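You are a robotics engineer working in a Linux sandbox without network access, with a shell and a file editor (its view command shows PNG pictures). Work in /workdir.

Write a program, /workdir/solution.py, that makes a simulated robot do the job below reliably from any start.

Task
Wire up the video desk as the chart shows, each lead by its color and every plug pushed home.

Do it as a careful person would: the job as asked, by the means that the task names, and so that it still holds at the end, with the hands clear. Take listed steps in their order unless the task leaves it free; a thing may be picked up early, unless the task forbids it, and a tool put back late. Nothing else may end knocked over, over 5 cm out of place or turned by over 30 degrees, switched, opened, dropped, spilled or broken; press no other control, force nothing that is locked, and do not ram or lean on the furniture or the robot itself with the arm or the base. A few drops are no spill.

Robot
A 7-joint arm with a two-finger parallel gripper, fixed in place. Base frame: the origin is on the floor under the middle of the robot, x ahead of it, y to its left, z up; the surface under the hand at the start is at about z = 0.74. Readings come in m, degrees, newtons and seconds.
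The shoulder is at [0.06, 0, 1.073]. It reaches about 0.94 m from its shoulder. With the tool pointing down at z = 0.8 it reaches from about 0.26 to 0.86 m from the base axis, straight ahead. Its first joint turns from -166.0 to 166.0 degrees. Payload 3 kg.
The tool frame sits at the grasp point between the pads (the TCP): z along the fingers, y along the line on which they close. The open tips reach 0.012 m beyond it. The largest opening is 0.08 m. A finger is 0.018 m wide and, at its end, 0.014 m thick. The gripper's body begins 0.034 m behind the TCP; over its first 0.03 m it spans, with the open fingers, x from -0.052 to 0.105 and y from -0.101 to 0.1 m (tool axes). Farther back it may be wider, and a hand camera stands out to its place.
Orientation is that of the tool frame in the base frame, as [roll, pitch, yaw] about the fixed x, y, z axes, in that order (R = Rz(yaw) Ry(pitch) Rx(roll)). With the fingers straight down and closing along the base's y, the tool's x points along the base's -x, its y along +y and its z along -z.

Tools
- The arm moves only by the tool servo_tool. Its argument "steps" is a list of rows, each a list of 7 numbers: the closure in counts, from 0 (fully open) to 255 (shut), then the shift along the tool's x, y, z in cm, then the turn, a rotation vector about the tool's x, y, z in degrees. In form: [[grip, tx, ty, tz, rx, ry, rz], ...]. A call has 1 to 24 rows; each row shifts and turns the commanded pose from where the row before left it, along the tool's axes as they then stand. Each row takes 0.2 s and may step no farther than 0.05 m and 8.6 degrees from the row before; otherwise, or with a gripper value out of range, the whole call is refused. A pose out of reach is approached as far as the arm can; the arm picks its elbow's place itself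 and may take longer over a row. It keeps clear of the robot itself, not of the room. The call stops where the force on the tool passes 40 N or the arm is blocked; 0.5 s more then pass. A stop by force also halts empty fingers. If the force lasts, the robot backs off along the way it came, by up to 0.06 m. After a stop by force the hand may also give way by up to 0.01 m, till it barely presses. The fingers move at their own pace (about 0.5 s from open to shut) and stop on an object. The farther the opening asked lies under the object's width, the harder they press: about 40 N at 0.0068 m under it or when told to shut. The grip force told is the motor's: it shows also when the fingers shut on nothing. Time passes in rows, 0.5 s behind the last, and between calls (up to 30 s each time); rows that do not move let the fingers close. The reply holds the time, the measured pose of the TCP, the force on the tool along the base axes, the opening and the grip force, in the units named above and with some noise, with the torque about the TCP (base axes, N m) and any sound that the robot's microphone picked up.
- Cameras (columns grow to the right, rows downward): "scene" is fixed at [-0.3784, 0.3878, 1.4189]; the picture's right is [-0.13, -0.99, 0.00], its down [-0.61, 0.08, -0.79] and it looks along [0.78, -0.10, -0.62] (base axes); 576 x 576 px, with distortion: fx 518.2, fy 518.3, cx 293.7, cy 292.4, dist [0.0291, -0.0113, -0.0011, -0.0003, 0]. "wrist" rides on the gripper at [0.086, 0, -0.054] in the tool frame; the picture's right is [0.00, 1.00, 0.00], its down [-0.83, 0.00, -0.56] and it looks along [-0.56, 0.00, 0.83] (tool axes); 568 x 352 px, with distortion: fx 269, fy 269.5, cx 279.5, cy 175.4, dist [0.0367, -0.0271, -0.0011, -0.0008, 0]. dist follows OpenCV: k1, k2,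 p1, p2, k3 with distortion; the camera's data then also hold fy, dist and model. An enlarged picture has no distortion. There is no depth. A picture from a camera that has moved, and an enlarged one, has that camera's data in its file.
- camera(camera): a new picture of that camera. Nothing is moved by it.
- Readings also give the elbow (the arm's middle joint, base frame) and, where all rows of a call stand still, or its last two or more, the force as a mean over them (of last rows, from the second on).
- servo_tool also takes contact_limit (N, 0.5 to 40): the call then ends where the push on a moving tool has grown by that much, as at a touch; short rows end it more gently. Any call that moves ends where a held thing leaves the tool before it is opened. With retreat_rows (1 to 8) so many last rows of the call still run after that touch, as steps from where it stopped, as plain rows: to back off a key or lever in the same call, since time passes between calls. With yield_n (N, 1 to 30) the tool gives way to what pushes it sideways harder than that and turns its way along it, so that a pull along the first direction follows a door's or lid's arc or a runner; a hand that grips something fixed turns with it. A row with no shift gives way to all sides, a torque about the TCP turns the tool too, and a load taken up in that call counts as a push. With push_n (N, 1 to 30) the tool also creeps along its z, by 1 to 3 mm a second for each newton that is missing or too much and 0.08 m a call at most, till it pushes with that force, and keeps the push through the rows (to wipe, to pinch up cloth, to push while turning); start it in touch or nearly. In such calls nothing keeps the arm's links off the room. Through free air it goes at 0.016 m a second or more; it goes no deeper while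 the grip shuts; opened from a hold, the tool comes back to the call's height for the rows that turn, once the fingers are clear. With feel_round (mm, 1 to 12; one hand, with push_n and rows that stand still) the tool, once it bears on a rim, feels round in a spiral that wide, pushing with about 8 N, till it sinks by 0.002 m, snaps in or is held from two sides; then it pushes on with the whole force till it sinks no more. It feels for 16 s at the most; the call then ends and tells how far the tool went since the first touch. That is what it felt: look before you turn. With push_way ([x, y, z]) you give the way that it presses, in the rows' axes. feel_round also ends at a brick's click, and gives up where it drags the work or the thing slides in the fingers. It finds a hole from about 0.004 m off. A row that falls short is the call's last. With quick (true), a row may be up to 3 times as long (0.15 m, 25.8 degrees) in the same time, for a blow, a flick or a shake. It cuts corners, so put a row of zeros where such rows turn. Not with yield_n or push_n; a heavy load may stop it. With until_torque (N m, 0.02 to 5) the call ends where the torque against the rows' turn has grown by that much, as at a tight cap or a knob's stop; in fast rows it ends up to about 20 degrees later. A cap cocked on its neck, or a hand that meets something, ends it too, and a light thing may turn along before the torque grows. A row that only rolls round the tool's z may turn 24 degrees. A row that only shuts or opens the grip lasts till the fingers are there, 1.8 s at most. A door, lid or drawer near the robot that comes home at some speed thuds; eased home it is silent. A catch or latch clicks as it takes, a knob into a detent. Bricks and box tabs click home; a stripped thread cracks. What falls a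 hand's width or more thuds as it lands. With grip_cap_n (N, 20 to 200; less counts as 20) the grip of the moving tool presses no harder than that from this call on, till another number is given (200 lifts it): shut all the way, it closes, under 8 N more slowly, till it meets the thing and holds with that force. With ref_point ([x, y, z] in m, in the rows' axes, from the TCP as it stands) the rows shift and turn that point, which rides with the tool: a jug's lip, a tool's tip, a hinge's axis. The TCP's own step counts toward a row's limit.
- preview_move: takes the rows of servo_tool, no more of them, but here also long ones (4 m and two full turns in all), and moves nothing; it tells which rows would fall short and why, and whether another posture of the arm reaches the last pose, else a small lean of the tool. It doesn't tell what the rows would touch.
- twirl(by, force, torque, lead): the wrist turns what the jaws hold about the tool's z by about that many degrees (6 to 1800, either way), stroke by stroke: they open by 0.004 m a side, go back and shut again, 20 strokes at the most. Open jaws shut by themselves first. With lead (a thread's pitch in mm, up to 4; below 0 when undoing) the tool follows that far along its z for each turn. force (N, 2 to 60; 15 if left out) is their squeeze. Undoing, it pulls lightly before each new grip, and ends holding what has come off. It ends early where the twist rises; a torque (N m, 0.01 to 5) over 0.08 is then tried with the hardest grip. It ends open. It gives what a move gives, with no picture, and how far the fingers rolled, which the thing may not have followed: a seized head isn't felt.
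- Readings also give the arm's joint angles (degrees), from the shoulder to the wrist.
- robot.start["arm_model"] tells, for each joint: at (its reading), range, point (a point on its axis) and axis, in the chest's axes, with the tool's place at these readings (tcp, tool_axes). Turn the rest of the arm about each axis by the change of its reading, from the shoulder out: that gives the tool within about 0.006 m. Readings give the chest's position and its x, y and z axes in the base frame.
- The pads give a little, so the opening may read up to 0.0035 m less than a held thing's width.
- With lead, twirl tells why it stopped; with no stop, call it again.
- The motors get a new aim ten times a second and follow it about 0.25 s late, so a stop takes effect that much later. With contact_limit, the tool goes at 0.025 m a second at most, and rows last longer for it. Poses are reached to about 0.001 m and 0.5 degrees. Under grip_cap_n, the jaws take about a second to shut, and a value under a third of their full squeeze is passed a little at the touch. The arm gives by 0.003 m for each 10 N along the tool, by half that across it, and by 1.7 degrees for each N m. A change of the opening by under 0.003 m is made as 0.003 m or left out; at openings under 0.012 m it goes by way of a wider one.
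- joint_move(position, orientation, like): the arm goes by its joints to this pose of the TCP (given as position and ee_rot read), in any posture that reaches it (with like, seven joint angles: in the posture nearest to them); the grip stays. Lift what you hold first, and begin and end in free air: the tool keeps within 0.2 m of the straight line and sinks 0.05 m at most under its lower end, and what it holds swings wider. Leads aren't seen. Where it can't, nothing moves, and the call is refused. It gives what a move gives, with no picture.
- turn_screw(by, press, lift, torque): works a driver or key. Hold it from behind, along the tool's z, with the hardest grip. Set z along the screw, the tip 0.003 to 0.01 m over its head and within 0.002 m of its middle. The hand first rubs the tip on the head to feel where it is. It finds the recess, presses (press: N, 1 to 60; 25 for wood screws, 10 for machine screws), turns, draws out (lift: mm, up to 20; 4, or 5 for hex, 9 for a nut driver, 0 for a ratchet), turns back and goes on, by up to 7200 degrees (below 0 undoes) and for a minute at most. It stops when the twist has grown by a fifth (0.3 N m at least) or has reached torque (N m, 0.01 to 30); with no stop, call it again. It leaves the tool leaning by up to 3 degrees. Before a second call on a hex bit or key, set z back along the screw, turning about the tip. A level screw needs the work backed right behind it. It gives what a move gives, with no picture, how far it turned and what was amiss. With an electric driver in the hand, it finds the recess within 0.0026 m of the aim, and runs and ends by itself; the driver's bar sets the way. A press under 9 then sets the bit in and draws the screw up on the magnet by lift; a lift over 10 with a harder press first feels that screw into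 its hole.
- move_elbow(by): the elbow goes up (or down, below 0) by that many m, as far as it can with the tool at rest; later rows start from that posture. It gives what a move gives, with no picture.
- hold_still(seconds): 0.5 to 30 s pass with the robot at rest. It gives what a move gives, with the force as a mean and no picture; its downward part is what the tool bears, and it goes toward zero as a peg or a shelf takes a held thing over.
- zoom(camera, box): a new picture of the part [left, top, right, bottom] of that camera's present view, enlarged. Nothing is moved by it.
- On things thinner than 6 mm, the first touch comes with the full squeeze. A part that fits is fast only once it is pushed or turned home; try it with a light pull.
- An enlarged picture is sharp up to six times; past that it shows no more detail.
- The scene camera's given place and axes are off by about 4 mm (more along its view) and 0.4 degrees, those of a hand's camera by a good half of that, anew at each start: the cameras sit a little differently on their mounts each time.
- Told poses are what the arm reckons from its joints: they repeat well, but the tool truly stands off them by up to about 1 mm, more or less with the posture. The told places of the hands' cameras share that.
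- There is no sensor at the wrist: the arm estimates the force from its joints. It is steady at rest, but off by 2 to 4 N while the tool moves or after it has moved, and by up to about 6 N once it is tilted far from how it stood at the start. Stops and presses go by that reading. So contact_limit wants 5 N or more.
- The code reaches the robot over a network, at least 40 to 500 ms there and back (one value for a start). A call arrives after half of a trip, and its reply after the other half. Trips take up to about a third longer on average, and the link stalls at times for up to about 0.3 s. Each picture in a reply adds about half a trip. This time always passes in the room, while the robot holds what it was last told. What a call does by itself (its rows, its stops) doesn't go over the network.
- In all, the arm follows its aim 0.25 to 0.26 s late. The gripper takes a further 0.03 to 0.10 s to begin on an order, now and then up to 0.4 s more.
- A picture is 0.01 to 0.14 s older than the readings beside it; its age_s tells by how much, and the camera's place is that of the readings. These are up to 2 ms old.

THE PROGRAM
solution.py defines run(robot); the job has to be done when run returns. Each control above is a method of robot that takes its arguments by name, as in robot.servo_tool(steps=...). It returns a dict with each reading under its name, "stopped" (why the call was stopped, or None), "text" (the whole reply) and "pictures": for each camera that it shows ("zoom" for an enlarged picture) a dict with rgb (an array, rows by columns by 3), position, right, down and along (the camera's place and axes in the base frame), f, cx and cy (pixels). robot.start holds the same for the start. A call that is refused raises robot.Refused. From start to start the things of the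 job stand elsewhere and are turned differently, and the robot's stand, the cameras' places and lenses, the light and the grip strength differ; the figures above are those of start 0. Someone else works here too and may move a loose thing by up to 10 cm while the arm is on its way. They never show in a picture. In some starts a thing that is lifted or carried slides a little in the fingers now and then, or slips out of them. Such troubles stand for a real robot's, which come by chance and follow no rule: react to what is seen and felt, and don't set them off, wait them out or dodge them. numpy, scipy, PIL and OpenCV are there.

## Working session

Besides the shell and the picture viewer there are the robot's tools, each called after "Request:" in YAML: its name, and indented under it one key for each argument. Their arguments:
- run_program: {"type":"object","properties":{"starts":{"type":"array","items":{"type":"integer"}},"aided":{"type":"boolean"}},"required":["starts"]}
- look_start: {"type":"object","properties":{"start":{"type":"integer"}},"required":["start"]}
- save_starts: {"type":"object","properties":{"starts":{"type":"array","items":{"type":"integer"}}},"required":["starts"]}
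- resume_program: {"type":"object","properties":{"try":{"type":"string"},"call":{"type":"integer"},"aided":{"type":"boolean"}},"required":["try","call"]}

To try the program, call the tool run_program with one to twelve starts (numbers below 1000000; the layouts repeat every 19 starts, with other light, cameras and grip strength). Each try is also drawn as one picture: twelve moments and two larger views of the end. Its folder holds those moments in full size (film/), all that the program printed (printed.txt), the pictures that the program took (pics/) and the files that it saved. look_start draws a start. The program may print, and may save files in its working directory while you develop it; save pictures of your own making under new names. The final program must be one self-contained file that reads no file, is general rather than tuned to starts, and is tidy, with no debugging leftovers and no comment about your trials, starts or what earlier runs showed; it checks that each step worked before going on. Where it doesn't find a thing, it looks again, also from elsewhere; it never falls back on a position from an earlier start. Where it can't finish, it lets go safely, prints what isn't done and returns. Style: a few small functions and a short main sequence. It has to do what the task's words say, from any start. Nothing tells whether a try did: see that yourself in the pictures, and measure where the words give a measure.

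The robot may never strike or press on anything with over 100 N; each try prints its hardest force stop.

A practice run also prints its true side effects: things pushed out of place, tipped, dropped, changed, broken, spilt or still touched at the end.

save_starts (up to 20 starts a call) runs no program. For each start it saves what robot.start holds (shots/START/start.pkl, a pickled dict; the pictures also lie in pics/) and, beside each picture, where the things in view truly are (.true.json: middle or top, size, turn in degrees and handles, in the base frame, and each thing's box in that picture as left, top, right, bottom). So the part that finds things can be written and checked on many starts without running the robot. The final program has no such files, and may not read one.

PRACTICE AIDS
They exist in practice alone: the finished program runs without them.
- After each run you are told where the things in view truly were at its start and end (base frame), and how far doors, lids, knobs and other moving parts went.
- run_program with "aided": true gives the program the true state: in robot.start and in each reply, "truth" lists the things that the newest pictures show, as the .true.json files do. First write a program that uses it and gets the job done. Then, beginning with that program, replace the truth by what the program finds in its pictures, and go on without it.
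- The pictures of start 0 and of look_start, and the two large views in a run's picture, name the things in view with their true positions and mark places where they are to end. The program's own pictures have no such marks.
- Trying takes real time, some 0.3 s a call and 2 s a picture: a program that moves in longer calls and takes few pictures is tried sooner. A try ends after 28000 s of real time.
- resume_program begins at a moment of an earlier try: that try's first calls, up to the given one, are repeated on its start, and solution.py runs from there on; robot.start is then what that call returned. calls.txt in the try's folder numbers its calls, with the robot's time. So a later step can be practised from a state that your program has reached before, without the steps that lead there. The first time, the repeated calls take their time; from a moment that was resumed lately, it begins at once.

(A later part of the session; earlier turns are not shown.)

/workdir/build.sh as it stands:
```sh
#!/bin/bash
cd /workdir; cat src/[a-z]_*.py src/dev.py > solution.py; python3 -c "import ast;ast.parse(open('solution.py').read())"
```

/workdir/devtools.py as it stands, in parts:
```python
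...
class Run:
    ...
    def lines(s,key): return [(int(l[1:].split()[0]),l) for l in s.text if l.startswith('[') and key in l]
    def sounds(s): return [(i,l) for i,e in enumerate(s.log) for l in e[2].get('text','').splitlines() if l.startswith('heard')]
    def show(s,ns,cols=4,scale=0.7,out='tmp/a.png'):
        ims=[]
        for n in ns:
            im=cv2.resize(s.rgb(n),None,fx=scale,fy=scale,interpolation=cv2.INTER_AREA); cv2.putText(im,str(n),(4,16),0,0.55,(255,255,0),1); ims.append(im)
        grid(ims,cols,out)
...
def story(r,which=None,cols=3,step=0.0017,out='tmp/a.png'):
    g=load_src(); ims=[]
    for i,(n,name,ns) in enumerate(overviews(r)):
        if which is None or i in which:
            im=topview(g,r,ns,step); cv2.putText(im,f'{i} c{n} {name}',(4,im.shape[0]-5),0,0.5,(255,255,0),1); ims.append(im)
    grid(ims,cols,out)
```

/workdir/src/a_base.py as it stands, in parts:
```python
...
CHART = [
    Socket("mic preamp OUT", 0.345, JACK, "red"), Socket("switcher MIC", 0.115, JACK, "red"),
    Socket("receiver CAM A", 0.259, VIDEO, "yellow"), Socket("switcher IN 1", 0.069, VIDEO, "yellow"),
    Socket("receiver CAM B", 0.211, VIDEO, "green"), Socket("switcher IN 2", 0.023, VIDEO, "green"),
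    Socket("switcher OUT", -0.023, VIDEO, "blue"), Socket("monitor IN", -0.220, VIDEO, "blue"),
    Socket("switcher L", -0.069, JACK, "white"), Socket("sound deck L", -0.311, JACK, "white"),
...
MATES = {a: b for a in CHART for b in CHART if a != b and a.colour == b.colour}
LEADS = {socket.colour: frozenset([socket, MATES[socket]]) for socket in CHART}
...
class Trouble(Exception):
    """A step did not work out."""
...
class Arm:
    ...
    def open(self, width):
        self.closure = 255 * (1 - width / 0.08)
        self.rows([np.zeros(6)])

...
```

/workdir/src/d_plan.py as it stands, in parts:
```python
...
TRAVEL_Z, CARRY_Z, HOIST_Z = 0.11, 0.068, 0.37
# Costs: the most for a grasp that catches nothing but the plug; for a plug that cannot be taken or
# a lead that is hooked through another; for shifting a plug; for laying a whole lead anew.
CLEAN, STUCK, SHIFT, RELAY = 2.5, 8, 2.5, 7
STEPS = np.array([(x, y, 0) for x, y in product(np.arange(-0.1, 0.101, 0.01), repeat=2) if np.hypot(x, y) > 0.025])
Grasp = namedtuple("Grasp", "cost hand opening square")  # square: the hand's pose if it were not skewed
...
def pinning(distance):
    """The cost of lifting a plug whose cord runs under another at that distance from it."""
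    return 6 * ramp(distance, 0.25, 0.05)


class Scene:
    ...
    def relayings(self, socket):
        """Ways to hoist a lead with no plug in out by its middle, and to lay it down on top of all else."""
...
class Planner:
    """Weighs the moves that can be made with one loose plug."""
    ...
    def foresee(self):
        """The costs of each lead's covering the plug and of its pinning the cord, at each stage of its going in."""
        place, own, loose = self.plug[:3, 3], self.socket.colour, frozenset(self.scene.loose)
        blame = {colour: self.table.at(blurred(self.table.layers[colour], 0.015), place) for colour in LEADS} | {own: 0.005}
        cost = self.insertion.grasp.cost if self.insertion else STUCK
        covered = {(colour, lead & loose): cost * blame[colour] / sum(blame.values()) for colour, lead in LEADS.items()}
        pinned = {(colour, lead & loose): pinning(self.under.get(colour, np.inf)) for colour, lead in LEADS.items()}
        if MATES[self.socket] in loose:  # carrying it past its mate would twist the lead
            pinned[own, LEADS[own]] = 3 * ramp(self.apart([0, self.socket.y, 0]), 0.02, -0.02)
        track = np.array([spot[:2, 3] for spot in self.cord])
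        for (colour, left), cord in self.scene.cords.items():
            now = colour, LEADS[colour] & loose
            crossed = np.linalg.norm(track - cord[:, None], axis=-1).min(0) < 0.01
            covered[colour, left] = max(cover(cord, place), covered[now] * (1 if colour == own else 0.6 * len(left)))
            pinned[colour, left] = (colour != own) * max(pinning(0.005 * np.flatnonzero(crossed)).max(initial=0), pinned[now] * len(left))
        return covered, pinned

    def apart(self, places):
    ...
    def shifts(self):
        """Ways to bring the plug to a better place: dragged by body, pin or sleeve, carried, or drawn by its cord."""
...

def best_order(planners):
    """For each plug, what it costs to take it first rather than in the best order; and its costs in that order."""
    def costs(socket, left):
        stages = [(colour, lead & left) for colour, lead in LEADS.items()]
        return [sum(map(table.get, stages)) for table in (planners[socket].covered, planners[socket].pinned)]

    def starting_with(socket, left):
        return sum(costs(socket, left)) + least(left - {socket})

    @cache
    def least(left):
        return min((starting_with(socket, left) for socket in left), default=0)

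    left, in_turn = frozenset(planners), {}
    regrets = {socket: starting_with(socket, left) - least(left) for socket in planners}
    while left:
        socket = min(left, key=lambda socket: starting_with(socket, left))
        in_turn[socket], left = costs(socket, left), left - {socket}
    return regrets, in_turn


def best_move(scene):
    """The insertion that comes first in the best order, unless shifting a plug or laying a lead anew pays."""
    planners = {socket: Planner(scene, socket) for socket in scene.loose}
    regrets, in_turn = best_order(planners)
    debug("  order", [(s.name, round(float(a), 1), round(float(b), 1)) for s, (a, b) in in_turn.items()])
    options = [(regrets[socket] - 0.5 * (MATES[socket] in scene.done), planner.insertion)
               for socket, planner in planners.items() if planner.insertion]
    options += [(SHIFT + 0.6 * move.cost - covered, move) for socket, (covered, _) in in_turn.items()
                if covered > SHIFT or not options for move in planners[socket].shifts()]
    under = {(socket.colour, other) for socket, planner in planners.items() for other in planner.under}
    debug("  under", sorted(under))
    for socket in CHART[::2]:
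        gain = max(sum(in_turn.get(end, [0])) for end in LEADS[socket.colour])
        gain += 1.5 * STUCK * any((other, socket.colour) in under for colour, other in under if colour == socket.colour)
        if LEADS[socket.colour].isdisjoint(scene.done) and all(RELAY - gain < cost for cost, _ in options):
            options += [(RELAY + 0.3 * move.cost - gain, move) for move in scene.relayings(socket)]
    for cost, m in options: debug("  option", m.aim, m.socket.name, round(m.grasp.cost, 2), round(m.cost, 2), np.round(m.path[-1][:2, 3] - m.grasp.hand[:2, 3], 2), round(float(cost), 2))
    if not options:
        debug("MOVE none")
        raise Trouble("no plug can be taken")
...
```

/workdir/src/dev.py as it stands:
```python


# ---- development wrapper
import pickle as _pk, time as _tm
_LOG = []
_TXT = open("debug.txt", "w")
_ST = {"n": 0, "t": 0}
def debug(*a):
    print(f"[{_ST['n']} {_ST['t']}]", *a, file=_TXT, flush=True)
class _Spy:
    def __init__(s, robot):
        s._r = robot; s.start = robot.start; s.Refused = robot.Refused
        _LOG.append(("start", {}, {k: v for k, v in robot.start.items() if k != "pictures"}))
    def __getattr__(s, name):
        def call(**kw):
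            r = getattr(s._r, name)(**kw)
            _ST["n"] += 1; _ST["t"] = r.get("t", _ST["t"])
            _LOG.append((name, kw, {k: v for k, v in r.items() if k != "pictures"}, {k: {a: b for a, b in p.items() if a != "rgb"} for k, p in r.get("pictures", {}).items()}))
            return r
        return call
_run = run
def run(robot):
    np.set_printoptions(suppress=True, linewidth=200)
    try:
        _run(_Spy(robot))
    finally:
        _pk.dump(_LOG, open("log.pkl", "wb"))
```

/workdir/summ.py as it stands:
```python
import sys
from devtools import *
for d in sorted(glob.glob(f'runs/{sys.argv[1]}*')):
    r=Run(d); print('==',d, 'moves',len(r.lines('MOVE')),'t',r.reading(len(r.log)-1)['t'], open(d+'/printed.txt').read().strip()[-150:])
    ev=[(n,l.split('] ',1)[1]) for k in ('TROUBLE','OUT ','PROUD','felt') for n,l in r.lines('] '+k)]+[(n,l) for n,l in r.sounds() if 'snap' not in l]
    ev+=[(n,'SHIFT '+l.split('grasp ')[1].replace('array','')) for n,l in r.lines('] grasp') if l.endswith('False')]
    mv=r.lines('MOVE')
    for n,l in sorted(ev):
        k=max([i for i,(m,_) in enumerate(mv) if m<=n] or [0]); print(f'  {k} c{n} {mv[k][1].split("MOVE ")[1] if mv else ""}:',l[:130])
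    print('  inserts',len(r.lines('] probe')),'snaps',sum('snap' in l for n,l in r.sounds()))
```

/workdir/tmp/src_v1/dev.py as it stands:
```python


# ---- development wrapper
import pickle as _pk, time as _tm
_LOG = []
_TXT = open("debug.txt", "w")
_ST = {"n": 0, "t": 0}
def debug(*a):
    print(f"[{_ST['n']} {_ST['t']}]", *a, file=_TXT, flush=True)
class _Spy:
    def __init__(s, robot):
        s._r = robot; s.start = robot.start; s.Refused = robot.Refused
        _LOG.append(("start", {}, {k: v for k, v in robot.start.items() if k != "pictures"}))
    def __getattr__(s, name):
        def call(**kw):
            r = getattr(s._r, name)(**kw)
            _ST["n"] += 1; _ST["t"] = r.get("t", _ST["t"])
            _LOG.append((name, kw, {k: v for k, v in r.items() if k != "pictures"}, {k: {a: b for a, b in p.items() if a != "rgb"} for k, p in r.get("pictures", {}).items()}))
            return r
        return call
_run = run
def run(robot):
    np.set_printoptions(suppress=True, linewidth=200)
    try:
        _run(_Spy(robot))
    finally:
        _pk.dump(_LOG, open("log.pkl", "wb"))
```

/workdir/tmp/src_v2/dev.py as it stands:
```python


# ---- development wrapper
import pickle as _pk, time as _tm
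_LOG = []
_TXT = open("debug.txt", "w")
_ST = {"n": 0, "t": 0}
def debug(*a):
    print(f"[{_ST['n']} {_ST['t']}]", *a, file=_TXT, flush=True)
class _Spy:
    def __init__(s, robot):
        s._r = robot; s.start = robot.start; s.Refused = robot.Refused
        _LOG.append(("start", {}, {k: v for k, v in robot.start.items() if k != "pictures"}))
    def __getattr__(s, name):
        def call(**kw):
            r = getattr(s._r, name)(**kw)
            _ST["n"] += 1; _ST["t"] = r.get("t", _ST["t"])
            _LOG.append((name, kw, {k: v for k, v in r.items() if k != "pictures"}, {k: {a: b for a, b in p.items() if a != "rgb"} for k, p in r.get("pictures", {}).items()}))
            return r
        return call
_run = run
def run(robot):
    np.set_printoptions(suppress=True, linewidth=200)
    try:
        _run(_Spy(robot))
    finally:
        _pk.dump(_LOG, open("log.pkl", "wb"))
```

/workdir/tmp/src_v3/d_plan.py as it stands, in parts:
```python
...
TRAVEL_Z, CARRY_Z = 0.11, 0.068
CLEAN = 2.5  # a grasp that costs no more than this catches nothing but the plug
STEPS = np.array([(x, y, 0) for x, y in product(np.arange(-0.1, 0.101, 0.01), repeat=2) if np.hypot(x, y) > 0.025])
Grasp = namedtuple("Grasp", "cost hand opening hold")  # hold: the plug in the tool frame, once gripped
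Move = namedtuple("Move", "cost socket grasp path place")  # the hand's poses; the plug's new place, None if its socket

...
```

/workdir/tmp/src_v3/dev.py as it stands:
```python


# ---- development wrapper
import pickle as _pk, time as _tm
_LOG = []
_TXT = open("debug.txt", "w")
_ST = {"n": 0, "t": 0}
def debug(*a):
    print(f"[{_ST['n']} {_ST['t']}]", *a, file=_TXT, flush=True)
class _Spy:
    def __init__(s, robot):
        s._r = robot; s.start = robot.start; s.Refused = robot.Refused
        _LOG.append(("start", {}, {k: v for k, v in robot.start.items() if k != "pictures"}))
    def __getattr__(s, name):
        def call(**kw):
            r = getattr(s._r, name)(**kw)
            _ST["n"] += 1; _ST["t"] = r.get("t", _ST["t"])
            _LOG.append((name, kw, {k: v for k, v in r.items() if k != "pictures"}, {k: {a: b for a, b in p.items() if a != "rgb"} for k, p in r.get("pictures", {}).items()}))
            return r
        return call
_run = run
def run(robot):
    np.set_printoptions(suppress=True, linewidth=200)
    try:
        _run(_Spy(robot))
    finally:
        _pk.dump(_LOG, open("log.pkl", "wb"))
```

View /workdir/tmp/a.png

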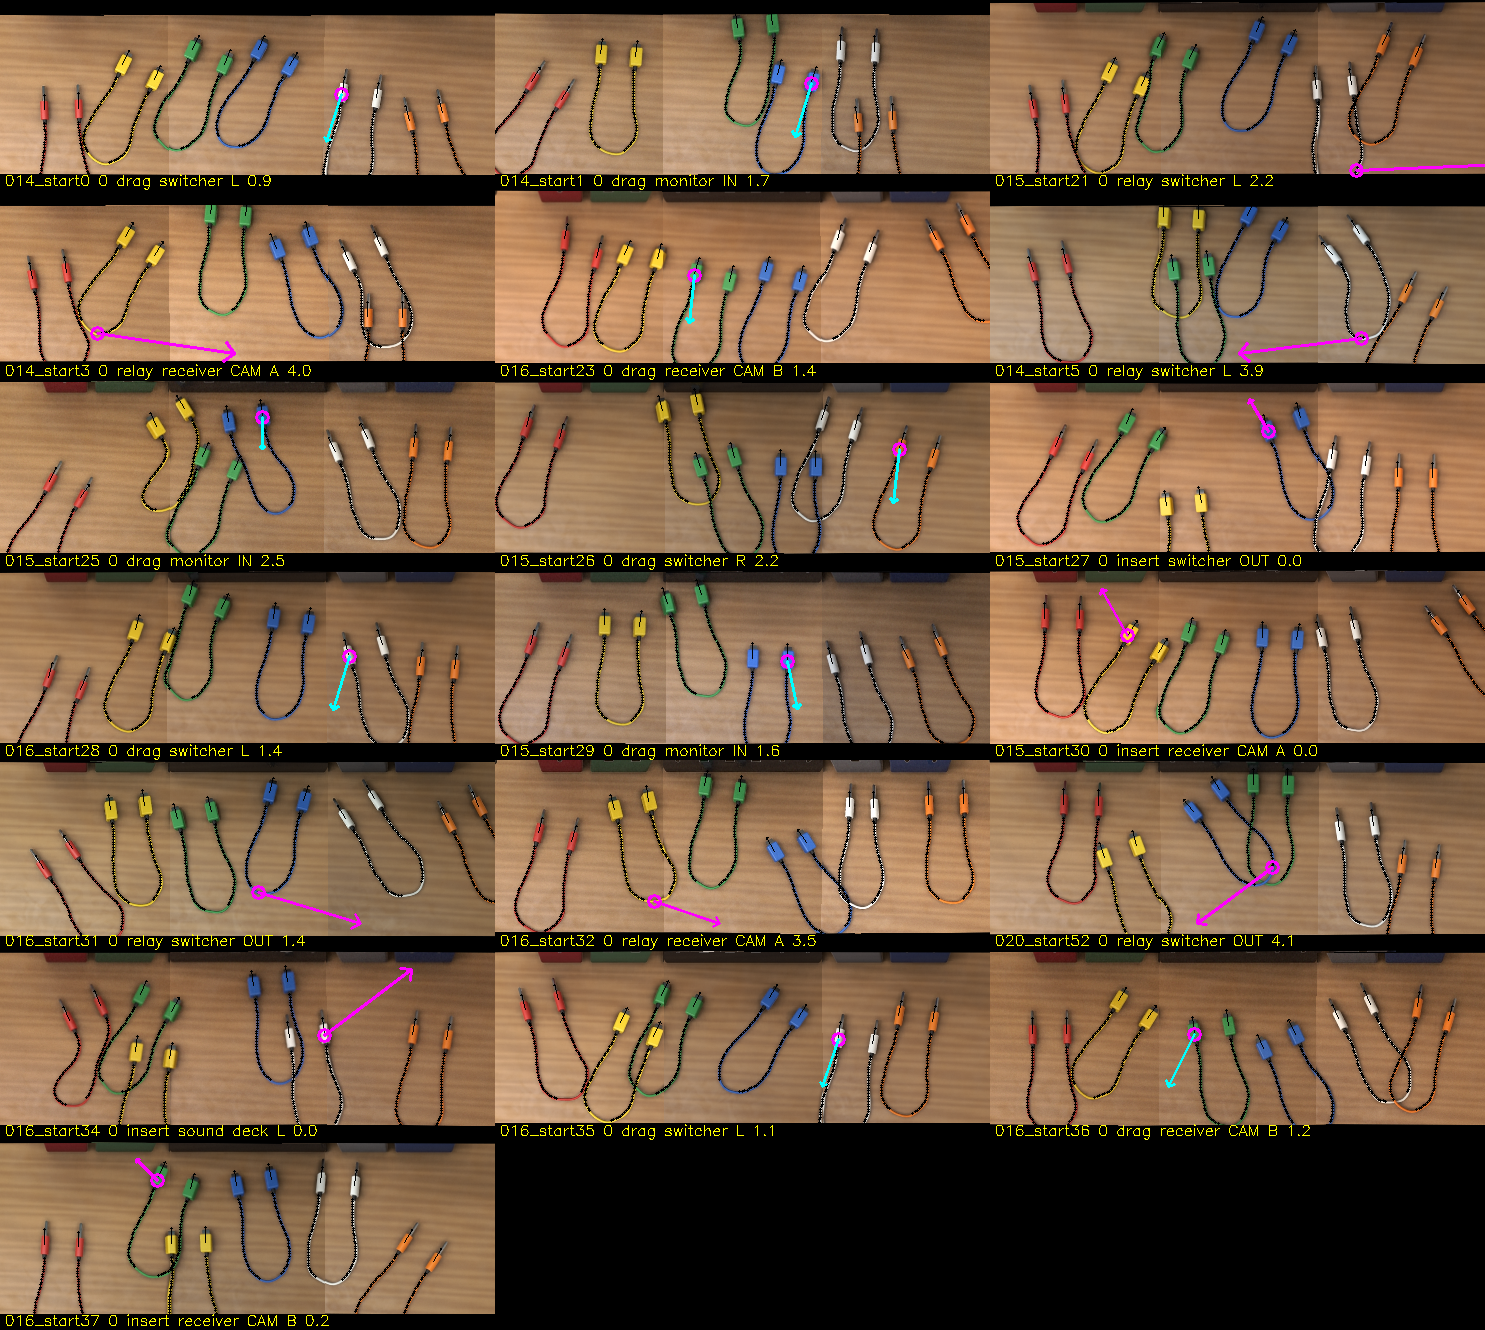

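```bash
cd /workdir; python3 - <<'E'
p='src/d_plan.py'; s=open(p).read()
s=s[:s.index("def best_order(planners):")]
s=s.replace('''            pinned[colour, left] = (colour != own) * max(pinning(0.005 * np.flatnonzero(crossed)).max(initial=0), pinned[now] * len(left))
        return covered, pinned
''','''            pinned[colour, left] = (colour != own) * max(0.4 * pinning(0.005 * np.flatnonzero(crossed)).max(initial=0),
                                                         pinned[now] * len(left))
        return covered, pinned

    def hindrance(self, left):
        """The costs of its being covered and of its being pinned once only these plugs are left."""
        stages = [(colour, lead & left) for colour, lead in LEADS.items()]
        return sum(map(self.covered.get, stages)), sum(map(self.pinned.get, stages))
''')
s+='''def best_order(planners):
    """For each plug, the extra cost of beginning with it, and the cost of its being covered in the best order."""
    def beginning_with(socket, left):
        return sum(planners[socket].hindrance(left)) + least(left - {socket})

    @cache
    def least(left):
        return min((beginning_with(socket, left) for socket in left), default=0)

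    left, covered = frozenset(planners), {}
    regrets = {socket: beginning_with(socket, left) - least(left) for socket in planners}
    while left:
        socket = min(left, key=lambda socket: beginning_with(socket, left))
        covered[socket], left = planners[socket].hindrance(left)[0], left - {socket}
    return regrets, covered


def best_move(scene):
    """The insertion that the best order begins with, unless it pays to shift a plug or lay a lead anew first."""
    planners = {socket: Planner(scene, socket) for socket in scene.loose}
    regrets, covered = best_order(planners)
    tries = Counter((move.aim, move.socket) for move in scene.tried)
    debug("  order", [(s.name, round(float(a), 1)) for s, a in covered.items()])

    def victims(socket):
        left = frozenset(planners) - {socket}
        return [other for other in left if min(covered[other], planners[other].hindrance(left)[0]) > SHIFT]

    first = min((socket for socket in planners if planners[socket].insertion), default=None, key=lambda socket:
                regrets[socket] + 1.5 * tries["insert", socket] + bool(victims(socket)) - 0.5 * (MATES[socket] in scene.done))
    options = [(regrets[first], planners[first].insertion)] if first else []
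    options += [(SHIFT + 0.6 * move.cost - covered[socket], move)
                for socket in (victims(first) if first else planners) for move in planners[socket].shifts()]
    under = {(socket.colour, other) for socket, planner in planners.items() for other in planner.under}
    for socket in CHART[::2]:
        gain = max(covered[end] if end in planners and not planners[end].insertion else 0 for end in LEADS[socket.colour])
        gain += HOOKED * any((other, colour) in under for colour, other in under if colour == socket.colour)
        if LEADS[socket.colour].isdisjoint(scene.done) and all(RELAY - gain < cost for cost, _ in options):
            options += [(RELAY + 0.3 * move.cost - gain, move) for move in scene.relayings(socket)]
    debug("  under", sorted(under))
    for cost, m in options: debug("  option", m.aim, m.socket.name, round(m.grasp.cost, 2), round(m.cost, 2), np.round(m.path[-1][:2, 3] - m.grasp.hand[:2, 3], 2), round(float(cost), 2))
    if not options:
        debug("MOVE none")
        raise Trouble("no plug can be taken")
    return min(options, key=lambda option: option[0] + 1.5 * tries[option[1].aim, option[1].socket])[1]


'''
s=s.replace('''# Costs: the most for a grasp that catches nothing but the plug; for a plug that cannot be taken or
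# a lead that is hooked through another; for shifting a plug; for laying a whole lead anew.
CLEAN, STUCK, SHIFT, RELAY = 2.5, 8, 2.5, 7
''','''CLEAN = 2.5  # a grasp that costs no more than this catches nothing but the plug
STUCK, HOOKED = 8, 12  # the costs of a plug that cannot be taken, and of two leads hooked through each other
SHIFT, RELAY = 2.5, 7  # the costs of shifting a plug, and of laying a whole lead anew
''')
open(p,'w').write(s)
E
python3 plan_off.py 015_start21 0 020_start52 0 8 9 12 13 14 16 17 59 016_start33 5 10 15 20 25 | cut -c1-260
```

```text
runs/015_start21 0 12 0 relay switcher L 2.2 2.0 2.5
runs/020_start52 0 12 0 relay switcher OUT 4.1 1.9 2.6
runs/020_start52 8 9 3 relay receiver CAM B 3.3 2.1 2.1
runs/020_start52 9 9 3 relay receiver CAM B 2.7 2.2 2.2
runs/020_start52 12 6 6 relay switcher OUT 2.4 1.5 2.1
runs/020_start52 13 6 6 relay receiver CAM B 2.1 1.6 2.0
runs/020_start52 14 5 7 relay receiver CAM B 1.3 1.8 2.4
runs/020_start52 16 3 9 relay receiver CAM B 1.0 1.2 1.8
runs/020_start52 17 1 10 relay receiver CAM B 0.9 1.2 0.5
runs/020_start52 59 2 10 relay receiver CAM B 0.9 1.2 1.6
runs/016_start33 5 9 3 relay receiver CAM B 3.4 2.1 2.7
runs/016_start33 10 7 5 relay receiver CAM B 3.4 2.0 2.3
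runs/016_start33 15 6 6 relay receiver CAM B 3.4 2.0 2.3
runs/016_start33 20 6 6 relay receiver CAM B 3.6 1.7 2.1
runs/016_start33 25 5 7 relay receiver CAM B 1.5 1.7 1.7
```

View /workdir/tmp/a.png

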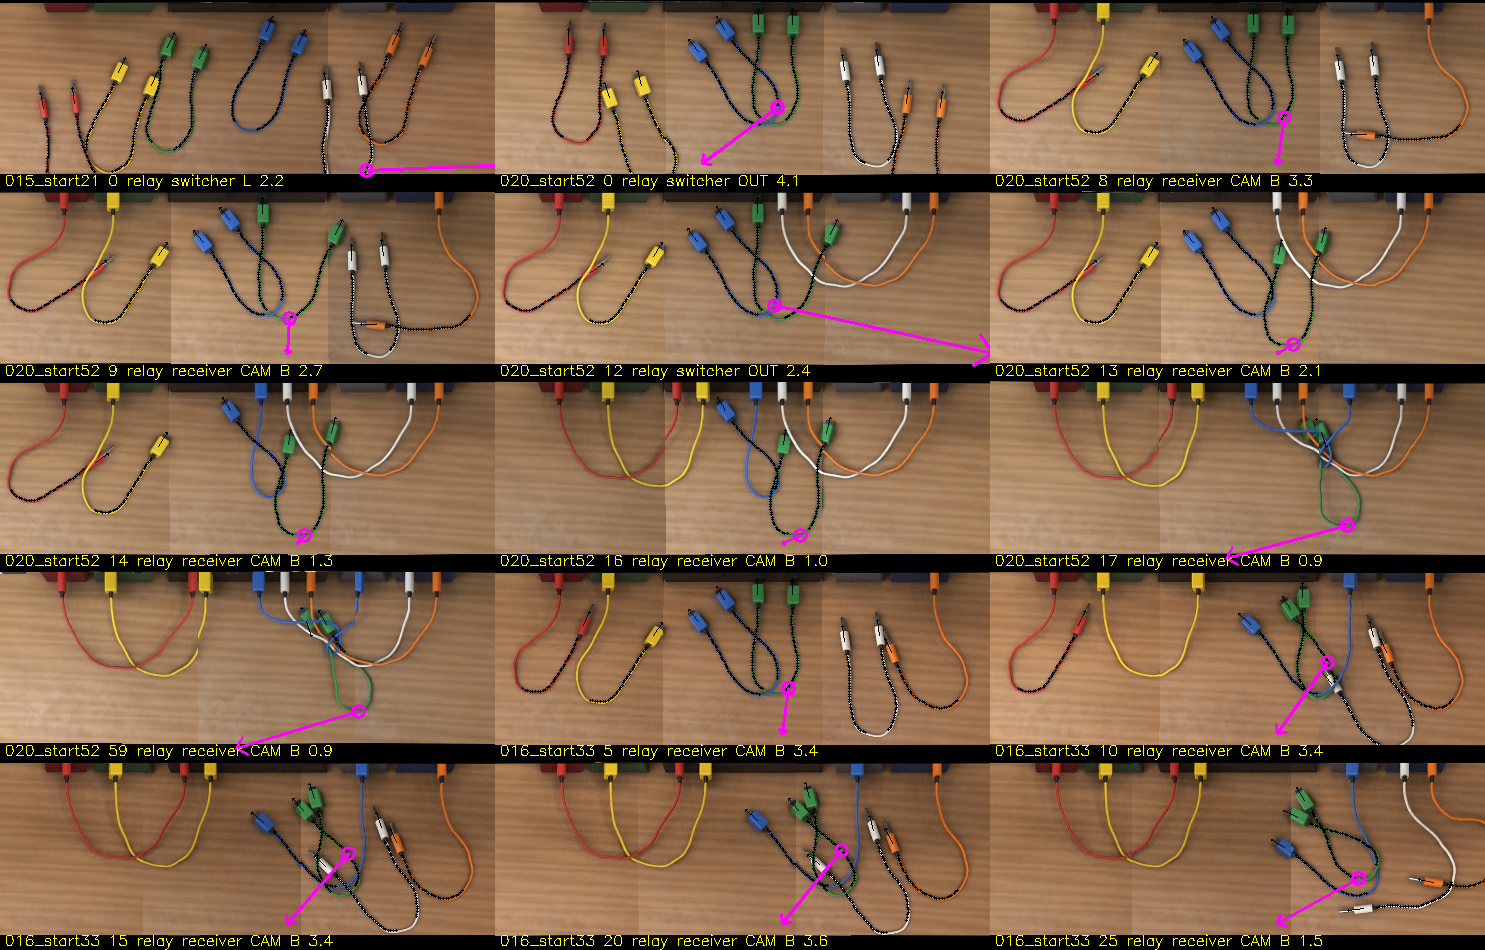

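```bash
cd /workdir; ./build.sh
```

```text
(no output)
```

Request:
run_program:
  starts: [52,50,40,41]

```text
start 52: the program ran to its end; ended at 842 s after 458 calls; force stops 0; side effects: none; picture: runs/025_start52/film.png
truly, at the start (base frame, m): red lead middle [0.193, 0.464, 0.743]; red jack plug middle [0.268, 0.565, 0.747], turned -48.0 degrees; red jack plug middle [0.312, 0.516, 0.747], turned -48.0 degrees; yellow lead middle [0.226, 0.316, 0.743]; yellow video plug middle [0.244, 0.433, 0.747], turned -25.0 degrees; yellow video plug middle [0.304, 0.405, 0.747], turned -25.0 degrees; green lead middle [0.484, 0.227, 0.744]; green video plug middle [0.542, 0.331, 0.748], turned -44.0 degrees; green video plug middle [0.587, 0.283, 0.747], turned -46.0 degrees; blue lead middle [0.443, 0.258, 0.744]; blue video plug middle [0.425, 0.374, 0.747], turned -8.0 degrees; blue video plug middle [0.491, 0.366, 0.747], turned -7.0 degrees; white lead middle [0.557, 0.04, 0.743]; white jack plug middle [0.603, 0.16, 0.747], turned -36.0 degrees; white jack plug middle [0.656, 0.121, 0.747], turned -36.0 degrees; orange lead middle [0.566, -0.07, 0.743]
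truly, at the end (base frame, m): red lead middle [0.292, 0.455, 0.757]; red jack plug middle [0.292, 0.61, 0.776], turned -45.0 degrees; red jack plug middle [0.455, 0.448, 0.776], turned -45.0 degrees; yellow lead middle [0.339, 0.4, 0.757]; yellow video plug middle [0.345, 0.542, 0.776], turned -45.0 degrees; yellow video plug middle [0.48, 0.407, 0.776], turned -45.0 degrees; green lead middle [0.372, 0.366, 0.758]; green video plug middle [0.379, 0.508, 0.776], turned -45.0 degrees; green video plug middle [0.512, 0.375, 0.776], turned -45.0 degrees; blue lead middle [0.54, 0.201, 0.761]; blue video plug middle [0.684, 0.203, 0.776], turned 135.0 degrees; blue video plug middle [0.545, 0.342, 0.775], turned 135.0 degrees; white lead middle [0.594, 0.157, 0.757]; white jack plug middle [0.585, 0.317, 0.776], turned -45.0 degrees; white jack plug middle [0.756, 0.146, 0.776], turned -45.0 degrees; orange lead middle [0.625, 0.125, 0.76]
All plugs are home.

start 50: the program ran to its end; ended at 801 s after 446 calls; force stops 0; side effects: none; picture: runs/025_start50/film.png
truly, at the start (base frame, m): red lead middle [0.331, 0.175, 0.743]; red jack plug middle [0.415, 0.272, 0.747], turned -56.0 degrees; red jack plug middle [0.452, 0.217, 0.747], turned -56.0 degrees; yellow lead middle [0.41, 0.092, 0.743]; yellow video plug middle [0.518, 0.14, 0.747], turned -82.0 degrees; yellow video plug middle [0.527, 0.075, 0.747], turned -82.0 degrees; green lead middle [0.398, -0.046, 0.743]; green video plug middle [0.501, 0.012, 0.747], turned -77.0 degrees; green video plug middle [0.516, -0.052, 0.747], turned -77.0 degrees; blue lead middle [0.433, -0.166, 0.743]; blue video plug middle [0.551, -0.162, 0.747], turned -104.0 degrees; blue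 video plug middle [0.535, -0.226, 0.747], turned -104.0 degrees; white lead middle [0.424, -0.397, 0.743]; white jack plug middle [0.511, -0.303, 0.747], turned -57.0 degrees; white jack plug middle [0.546, -0.358, 0.747], turned -57.0 degrees; orange lead middle [0.41, -0.585, 0.743]
truly, at the end (base frame, m): red lead middle [0.478, 0.109, 0.758]; red jack plug middle [0.588, 0.225, 0.776], turned -90.0 degrees; red jack plug middle [0.588, -0.005, 0.776], turned -90.0 degrees; yellow lead middle [0.472, 0.045, 0.757]; yellow video plug middle [0.577, 0.139, 0.776], turned -90.0 degrees; yellow video plug middle [0.577, -0.051, 0.776], turned -90.0 degrees; green lead middle [0.472, -0.007, 0.757]; green video plug middle [0.577, 0.091, 0.776], turned -90.0 degrees; green video plug middle [0.577, -0.097, 0.776], turned -90.0 degrees; blue lead middle [0.473, -0.24, 0.757]; blue video plug middle [0.577, -0.143, 0.776], turned -90.0 degrees; blue video plug middle [0.577, -0.34, 0.776], turned -91.0 degrees; white lead middle [0.481, -0.311, 0.757]; white jack plug middle [0.588, -0.189, 0.776], turned -90.0 degrees; white jack plug middle [0.588, -0.431, 0.776], turned -90.0 degrees; orange lead middle [0.481, -0.354, 0.759]
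All plugs are home.

start 40: the program ran to its end; ended at 800 s after 435 calls; force stops 0; side effects: none; picture: runs/025_start40/film.png
truly, at the start (base frame, m): red lead middle [0.092, 0.475, 0.744]; red jack plug middle [0.14, 0.593, 0.747], turned -35.0 degrees; red jack plug middle [0.19, 0.556, 0.747], turned -38.0 degrees; yellow lead middle [0.193, 0.455, 0.743]; yellow video plug middle [0.285, 0.531, 0.747], turned -69.0 degrees; yellow video plug middle [0.309, 0.47, 0.747], turned -68.0 degrees; green lead middle [0.301, 0.409, 0.743]; green video plug middle [0.384, 0.5, 0.747], turned -66.0 degrees; green video plug middle [0.411, 0.439, 0.747], turned -66.0 degrees; blue lead middle [0.445, 0.314, 0.743]; blue video plug middle [0.537, 0.388, 0.747], turned -68.0 degrees; blue video plug middle [0.562, 0.327, 0.747], turned -68.0 degrees; white lead middle [0.491, 0.124, 0.743]; white jack plug middle [0.548, 0.237, 0.747], turned -41.0 degrees; white jack plug middle [0.6, 0.194, 0.747], turned -38.0 degrees; orange lead middle [0.599, 0.126, 0.744]
truly, at the end (base frame, m): red lead middle [0.296, 0.521, 0.759]; red jack plug middle [0.292, 0.681, 0.776], turned -46.0 degrees; yellow video plug middle [0.345, 0.613, 0.776], turned -45.0 degrees; green lead middle [0.377, 0.433, 0.757]; green video plug middle [0.379, 0.579, 0.776], turned -45.0 degrees; blue lead middle [0.542, 0.269, 0.756]; blue video plug middle [0.684, 0.274, 0.776], turned -45.0 degrees; white lead middle [0.594, 0.227, 0.759]; white jack plug middle [0.756, 0.217, 0.776], turned -44.0 degrees; orange lead middle [0.626, 0.196, 0.758]; orange jack plug middle [0.617, 0.356, 0.776], turned -45.0 degrees; orange jack plug middle [0.79, 0.183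, 0.776], turned -45.0 degrees
All plugs are home.

start 41: the program ran to its end; ended at 888 s after 546 calls; force stops 0; side effects: none; picture: runs/025_start41/film.png
truly, at the start (base frame, m): red lead middle [0.074, 0.476, 0.743]; red jack plug middle [0.116, 0.597, 0.747], turned -34.0 degrees; red jack plug middle [0.171, 0.561, 0.747], turned -35.0 degrees; yellow lead middle [0.188, 0.463, 0.743]; yellow video plug middle [0.291, 0.522, 0.747], turned -77.0 degrees; yellow video plug middle [0.306, 0.457, 0.747], turned -77.0 degrees; green lead middle [0.371, 0.339, 0.743]; green video plug middle [0.437, 0.437, 0.747], turned -50.0 degrees; green video plug middle [0.48, 0.387, 0.747], turned -50.0 degrees; blue lead middle [0.463, 0.184, 0.743]; blue video plug middle [0.479, 0.301, 0.747], turned -24.0 degrees; blue video plug middle [0.54, 0.274, 0.747], turned -24.0 degrees; white lead middle [0.542, 0.075, 0.746]; white jack plug middle [0.564, 0.197, 0.747], turned -20.0 degrees; white jack plug middle [0.626, 0.174, 0.747], turned -20.0 degrees; orange lead middle [0.452, -0.016, 0.741]
truly, at the end (base frame, m): red lead middle [0.261, 0.485, 0.758]; red jack plug middle [0.257, 0.645, 0.776], turned -45.0 degrees; red jack plug middle [0.419, 0.483, 0.776], turned -45.0 degrees; yellow lead middle [0.301, 0.437, 0.757]; yellow video plug middle [0.31, 0.577, 0.776], turned -45.0 degrees; yellow video plug middle [0.444, 0.443, 0.776], turned -45.0 degrees; green lead middle [0.337, 0.402, 0.757]; green video plug middle [0.344, 0.543, 0.776], turned -45.0 degrees; green video plug middle [0.477, 0.411, 0.776], turned -45.0 degrees; blue lead middle [0.505, 0.235, 0.757]; blue video plug middle [0.51, 0.378, 0.776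], turned -44.0 degrees; blue video plug middle [0.649, 0.239, 0.776], turned -45.0 degrees; white lead middle [0.56, 0.192, 0.755]; white jack plug middle [0.549, 0.353, 0.776], turned -45.0 degrees; white jack plug middle [0.72, 0.182, 0.776], turned -45.0 degrees; orange lead middle [0.591, 0.16, 0.758]
All plugs are home.
```

```bash
cd /workdir; python3 summ.py 025; grep -h "probe\|press" runs/025_start52/debug.txt | head -48; python3 - <<'E'
from devtools import *
r=Run('025_start52'); story(r,None,cols=3,step=0.0021)
print([l for n,l in r.lines('seat')])
E
```

```text
== runs/025_start40 moves 14 t 799.3 All plugs are home.
  0 c35 switcher L: SHIFT relay 0.0 2.24 [-0.303 -0.229] 162 [ 0.013 -0.327] False
  inserts 12 snaps 12
== runs/025_start41 moves 18 t 888.1 All plugs are home.
  4 c153 monitor IN: SHIFT carry 0.0 1.51 [-0.073 -0.114] 180 [-0.  -0.1] False
  4 c165 monitor IN: heard: thud
  9 c296 switcher IN 1: SHIFT carry 0.0 2.23 [-0.111  0.177] 160 [-0.1   0.01] False
  9 c311 switcher IN 1: TROUBLE the arm was stopped: stopped in row 3: the force on the tool changed by as much as was ask
  11 c357 switcher IN 1: SHIFT drag 0.94 3.14 [-0.101  0.171] 154 [-0.1   0.01] False
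  12 c377 switcher IN 1: SHIFT drag 0.0 1.25 [-0.186  0.161] 118 [-0.02  0.04] False
  inserts 12 snaps 12
== runs/025_start50 moves 15 t 801.0 All plugs are home.
  8 c261 monitor IN: SHIFT drag 0.0 2.11 [-0.065 -0.106] 170 [-0.1   0.04] False
  9 c280 monitor IN: SHIFT drag 0.0 1.04 [-0.143 -0.101] 123 [-0.05 -0.01] False
  inserts 12 snaps 12
== runs/025_start52 moves 15 t 841.5 All plugs are home.
  0 c35 switcher OUT: SHIFT relay 0.67 4.1 [-0.184 -0.067] 174 [-0.106  0.143] False
  1 c60 receiver CAM A: SHIFT drag 1.12 2.12 [-0.211  0.237] -164 [-0.08 -0.02] False
  inserts 12 snaps 12
[93 186.4] probe [-0.0197 -0.0005 -0.001 ] False 0
[94 189.3] press [-0.0252  0.3448  0.0434] [-25.   -2.    5.1] 0 True
[95 190.2] press [-0.0238  0.3447  0.0434] [-24.3  -2.8   3.6] 0 True
[96 191.1] press [-0.0215  0.3449  0.0433] [-23.8  -2.6   4. ] 0 True
[97 192.0] press [-0.0196  0.3448  0.0435] [-22.3  -2.4   2.6] 1 True
[98 192.9] press [-0.019   0.3448  0.0435] [-26.3  -3.2   3.7] 1 True
[125 246.0] probe [-0.0026 -0.0001 -0.0003] False 0
[126 247.3] press [-0.0212  0.0686  0.0434] [-20.2   0.8   3.9] 1 True
[127 248.2] press [-0.0211  0.0686  0.0435] [-23.6   1.    4.7] 1 True
[153 301.9] probe [-0.0192 -0.0001 -0.0007] False 0
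[154 304.7] press [-0.0233  0.1146  0.0428] [-17.8  -1.7   1.5] 0 True
[155 305.6] press [-0.0218  0.1147  0.0428] [-18.1  -1.5   2.4] 0 True
[156 306.5] press [-0.0201  0.1147  0.0428] [-17.8  -1.8   3.1] 1 True
[157 307.4] press [-0.0191  0.1147  0.0427] [-20.9  -2.3   2.4] 1 True
[158 308.3] press [-0.0191  0.1147  0.0427] [-27.7  -2.6   4.5] 1 True
[184 361.0] probe [-0.0025 -0.0002 -0.0007] False 0
[185 362.3] press [-0.0208  0.2587  0.0433] [-17.1  -1.1   4.1] 1 True
[186 363.2] press [-0.0207  0.2588  0.0434] [-22.9  -1.8   5.6] 1 True
[212 418.5] probe [-0.0018 -0.0001 -0.0006] False 0
[213 419.6] press [-0.0213  0.2108  0.0435] [-11.5  -1.    0.2] 1 True
[214 420.5] press [-0.0213  0.2108  0.0436] [-16.1  -0.3   1.6] 1 True
[238 467.0] probe [-0.0029  0.0006 -0.0003] False 0
[239 468.3] press [-0.0211  0.0228  0.0441] [-15.3   1.4   0.7] 1 True
[240 469.2] press [-0.0211  0.0228  0.0441] [-20.4   1.7   1.8] 1 True
[264 515.7] probe [-0.0193 -0.0003 -0.0004] False 0
[265 518.6] press [-0.0225 -0.0694  0.0434] [-16.9  -0.6  -2. ] 0 True
[266 519.5] press [-0.0214 -0.0692  0.0435] [-19.2  -0.3   0.3] 0 True
[267 520.4] press [-0.0196 -0.0692  0.0436] [-20.4  -0.4   1.6] 1 True
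[268 521.3] press [-0.0195 -0.0693  0.0436] [-26.7   0.3   3.3] 1 True
[292 569.0] probe [-0.0192  0.0001 -0.0007] False 0
[293 571.9] press [-0.0219 -0.3114  0.0433] [-14.9   1.4   2. ] 0 True
[294 572.8] press [-0.0199 -0.3112  0.0433] [-16.3   1.2   2.7] 1 True
[295 573.7] press [-0.0193 -0.3112  0.0433] [-20.9   2.5   3.9] 1 True
[321 620.5] probe [-0.003   0.0003 -0.0006] False 0
[322 621.8] press [-0.0203 -0.0233  0.0445] [-17.5   0.6   3.4] 1 True
[323 622.6] press [-0.0203 -0.0234  0.0446] [-24.6   1.4   5.8] 1 True
[348 674.5] probe [-0.0006  0.     -0.0004] False 0
[349 675.6] press [-0.0217 -0.2203  0.0433] [-12.1   1.9   1.3] 1 True
[350 676.5] press [-0.0217 -0.2203  0.0434] [-19.    2.9   3. ] 1 True
[378 732.6] probe [-0.0189  0.0003 -0.0003] False 0
[379 735.5] press [-0.0223 -0.1148  0.0439] [-16.5  -0.9   1.4] 0 True
[380 736.4] press [-0.0204 -0.115   0.044 ] [-17.7  -2.1   3.6] 0 True
[381 737.3] press [-0.0186 -0.115   0.0437] [-18.5  -1.7   3.4] 1 True
[382 738.2] press [-0.0185 -0.1151  0.0437] [-23.9  -1.2   4.6] 1 True
[409 790.0] probe [-0.019   0.0003  0.0004] False 0
[410 792.9] press [-0.0228 -0.3592  0.0435] [-12.9  -1.6  -0.1] 0 True
[411 793.8] press [-0.0209 -0.3592  0.0433] [-13.6  -0.3   2.5] 1 True
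[412 794.7] press [-0.0208 -0.3592  0.0433] [-18.6   1.5   3.6] 1 True
['[425 812.4]   seat mic preamp OUT [ 1.3 -0.1  0.2] [0.  0.  0.7] 0.92 1.0', '[428 815.1]   seat receiver CAM A [ 1.8  0.2 -0.2] [-0.3 -0.2  0.2] 1.0 1.0', '[431 817.6]   seat receiver CAM B [ 2.   0.3 -0.4] [ 0.2 -0.2  0.2] 0.97 1.0', '[434 820.4]   seat switcher MIC [1.3 0.5 0.1] [0.  0.  0.3] 0.86 1.0', '[437 822.9]   seat switcher IN 1 [ 1.8 -0.1 -0.1] [ 0.2 -0.1 -0.2] 1.0 1.0', '[440 825.5]   seat switcher IN 2 [ 2.  -0.2 -0.2] [ 0.4 -0.1 -0.2] 0.96 1.0', '[443 828.0]   seat switcher OUT [ 1.4 -0.2  0.1] [ 0.1 -0.1  0.2] 0.98 1.0', '[446 830.5]   seat switcher L [ 1.2 -0.1  0.6] [0.1 0.2 0.4] 0.98 1.0', '[449 833.1]   seat switcher R [1.3 0.2 0.4] [0.1 0.1 0.1] 0.93 1.0', '[452 836.0]   seat monitor IN [ 1.9 -0.1 -0.3] [ 0.1 -0.1 -0.2] 0.96 1.0', '[455 838.9]   seat sound deck L [1.1 0.2 0.5] [0.1 0.2 0.3] 1.0 1.0', '[458 841.5]   seat sound deck R [0.9 0.1 0.6] [0.1 0.2 0.2] 0.94 1.0']
```

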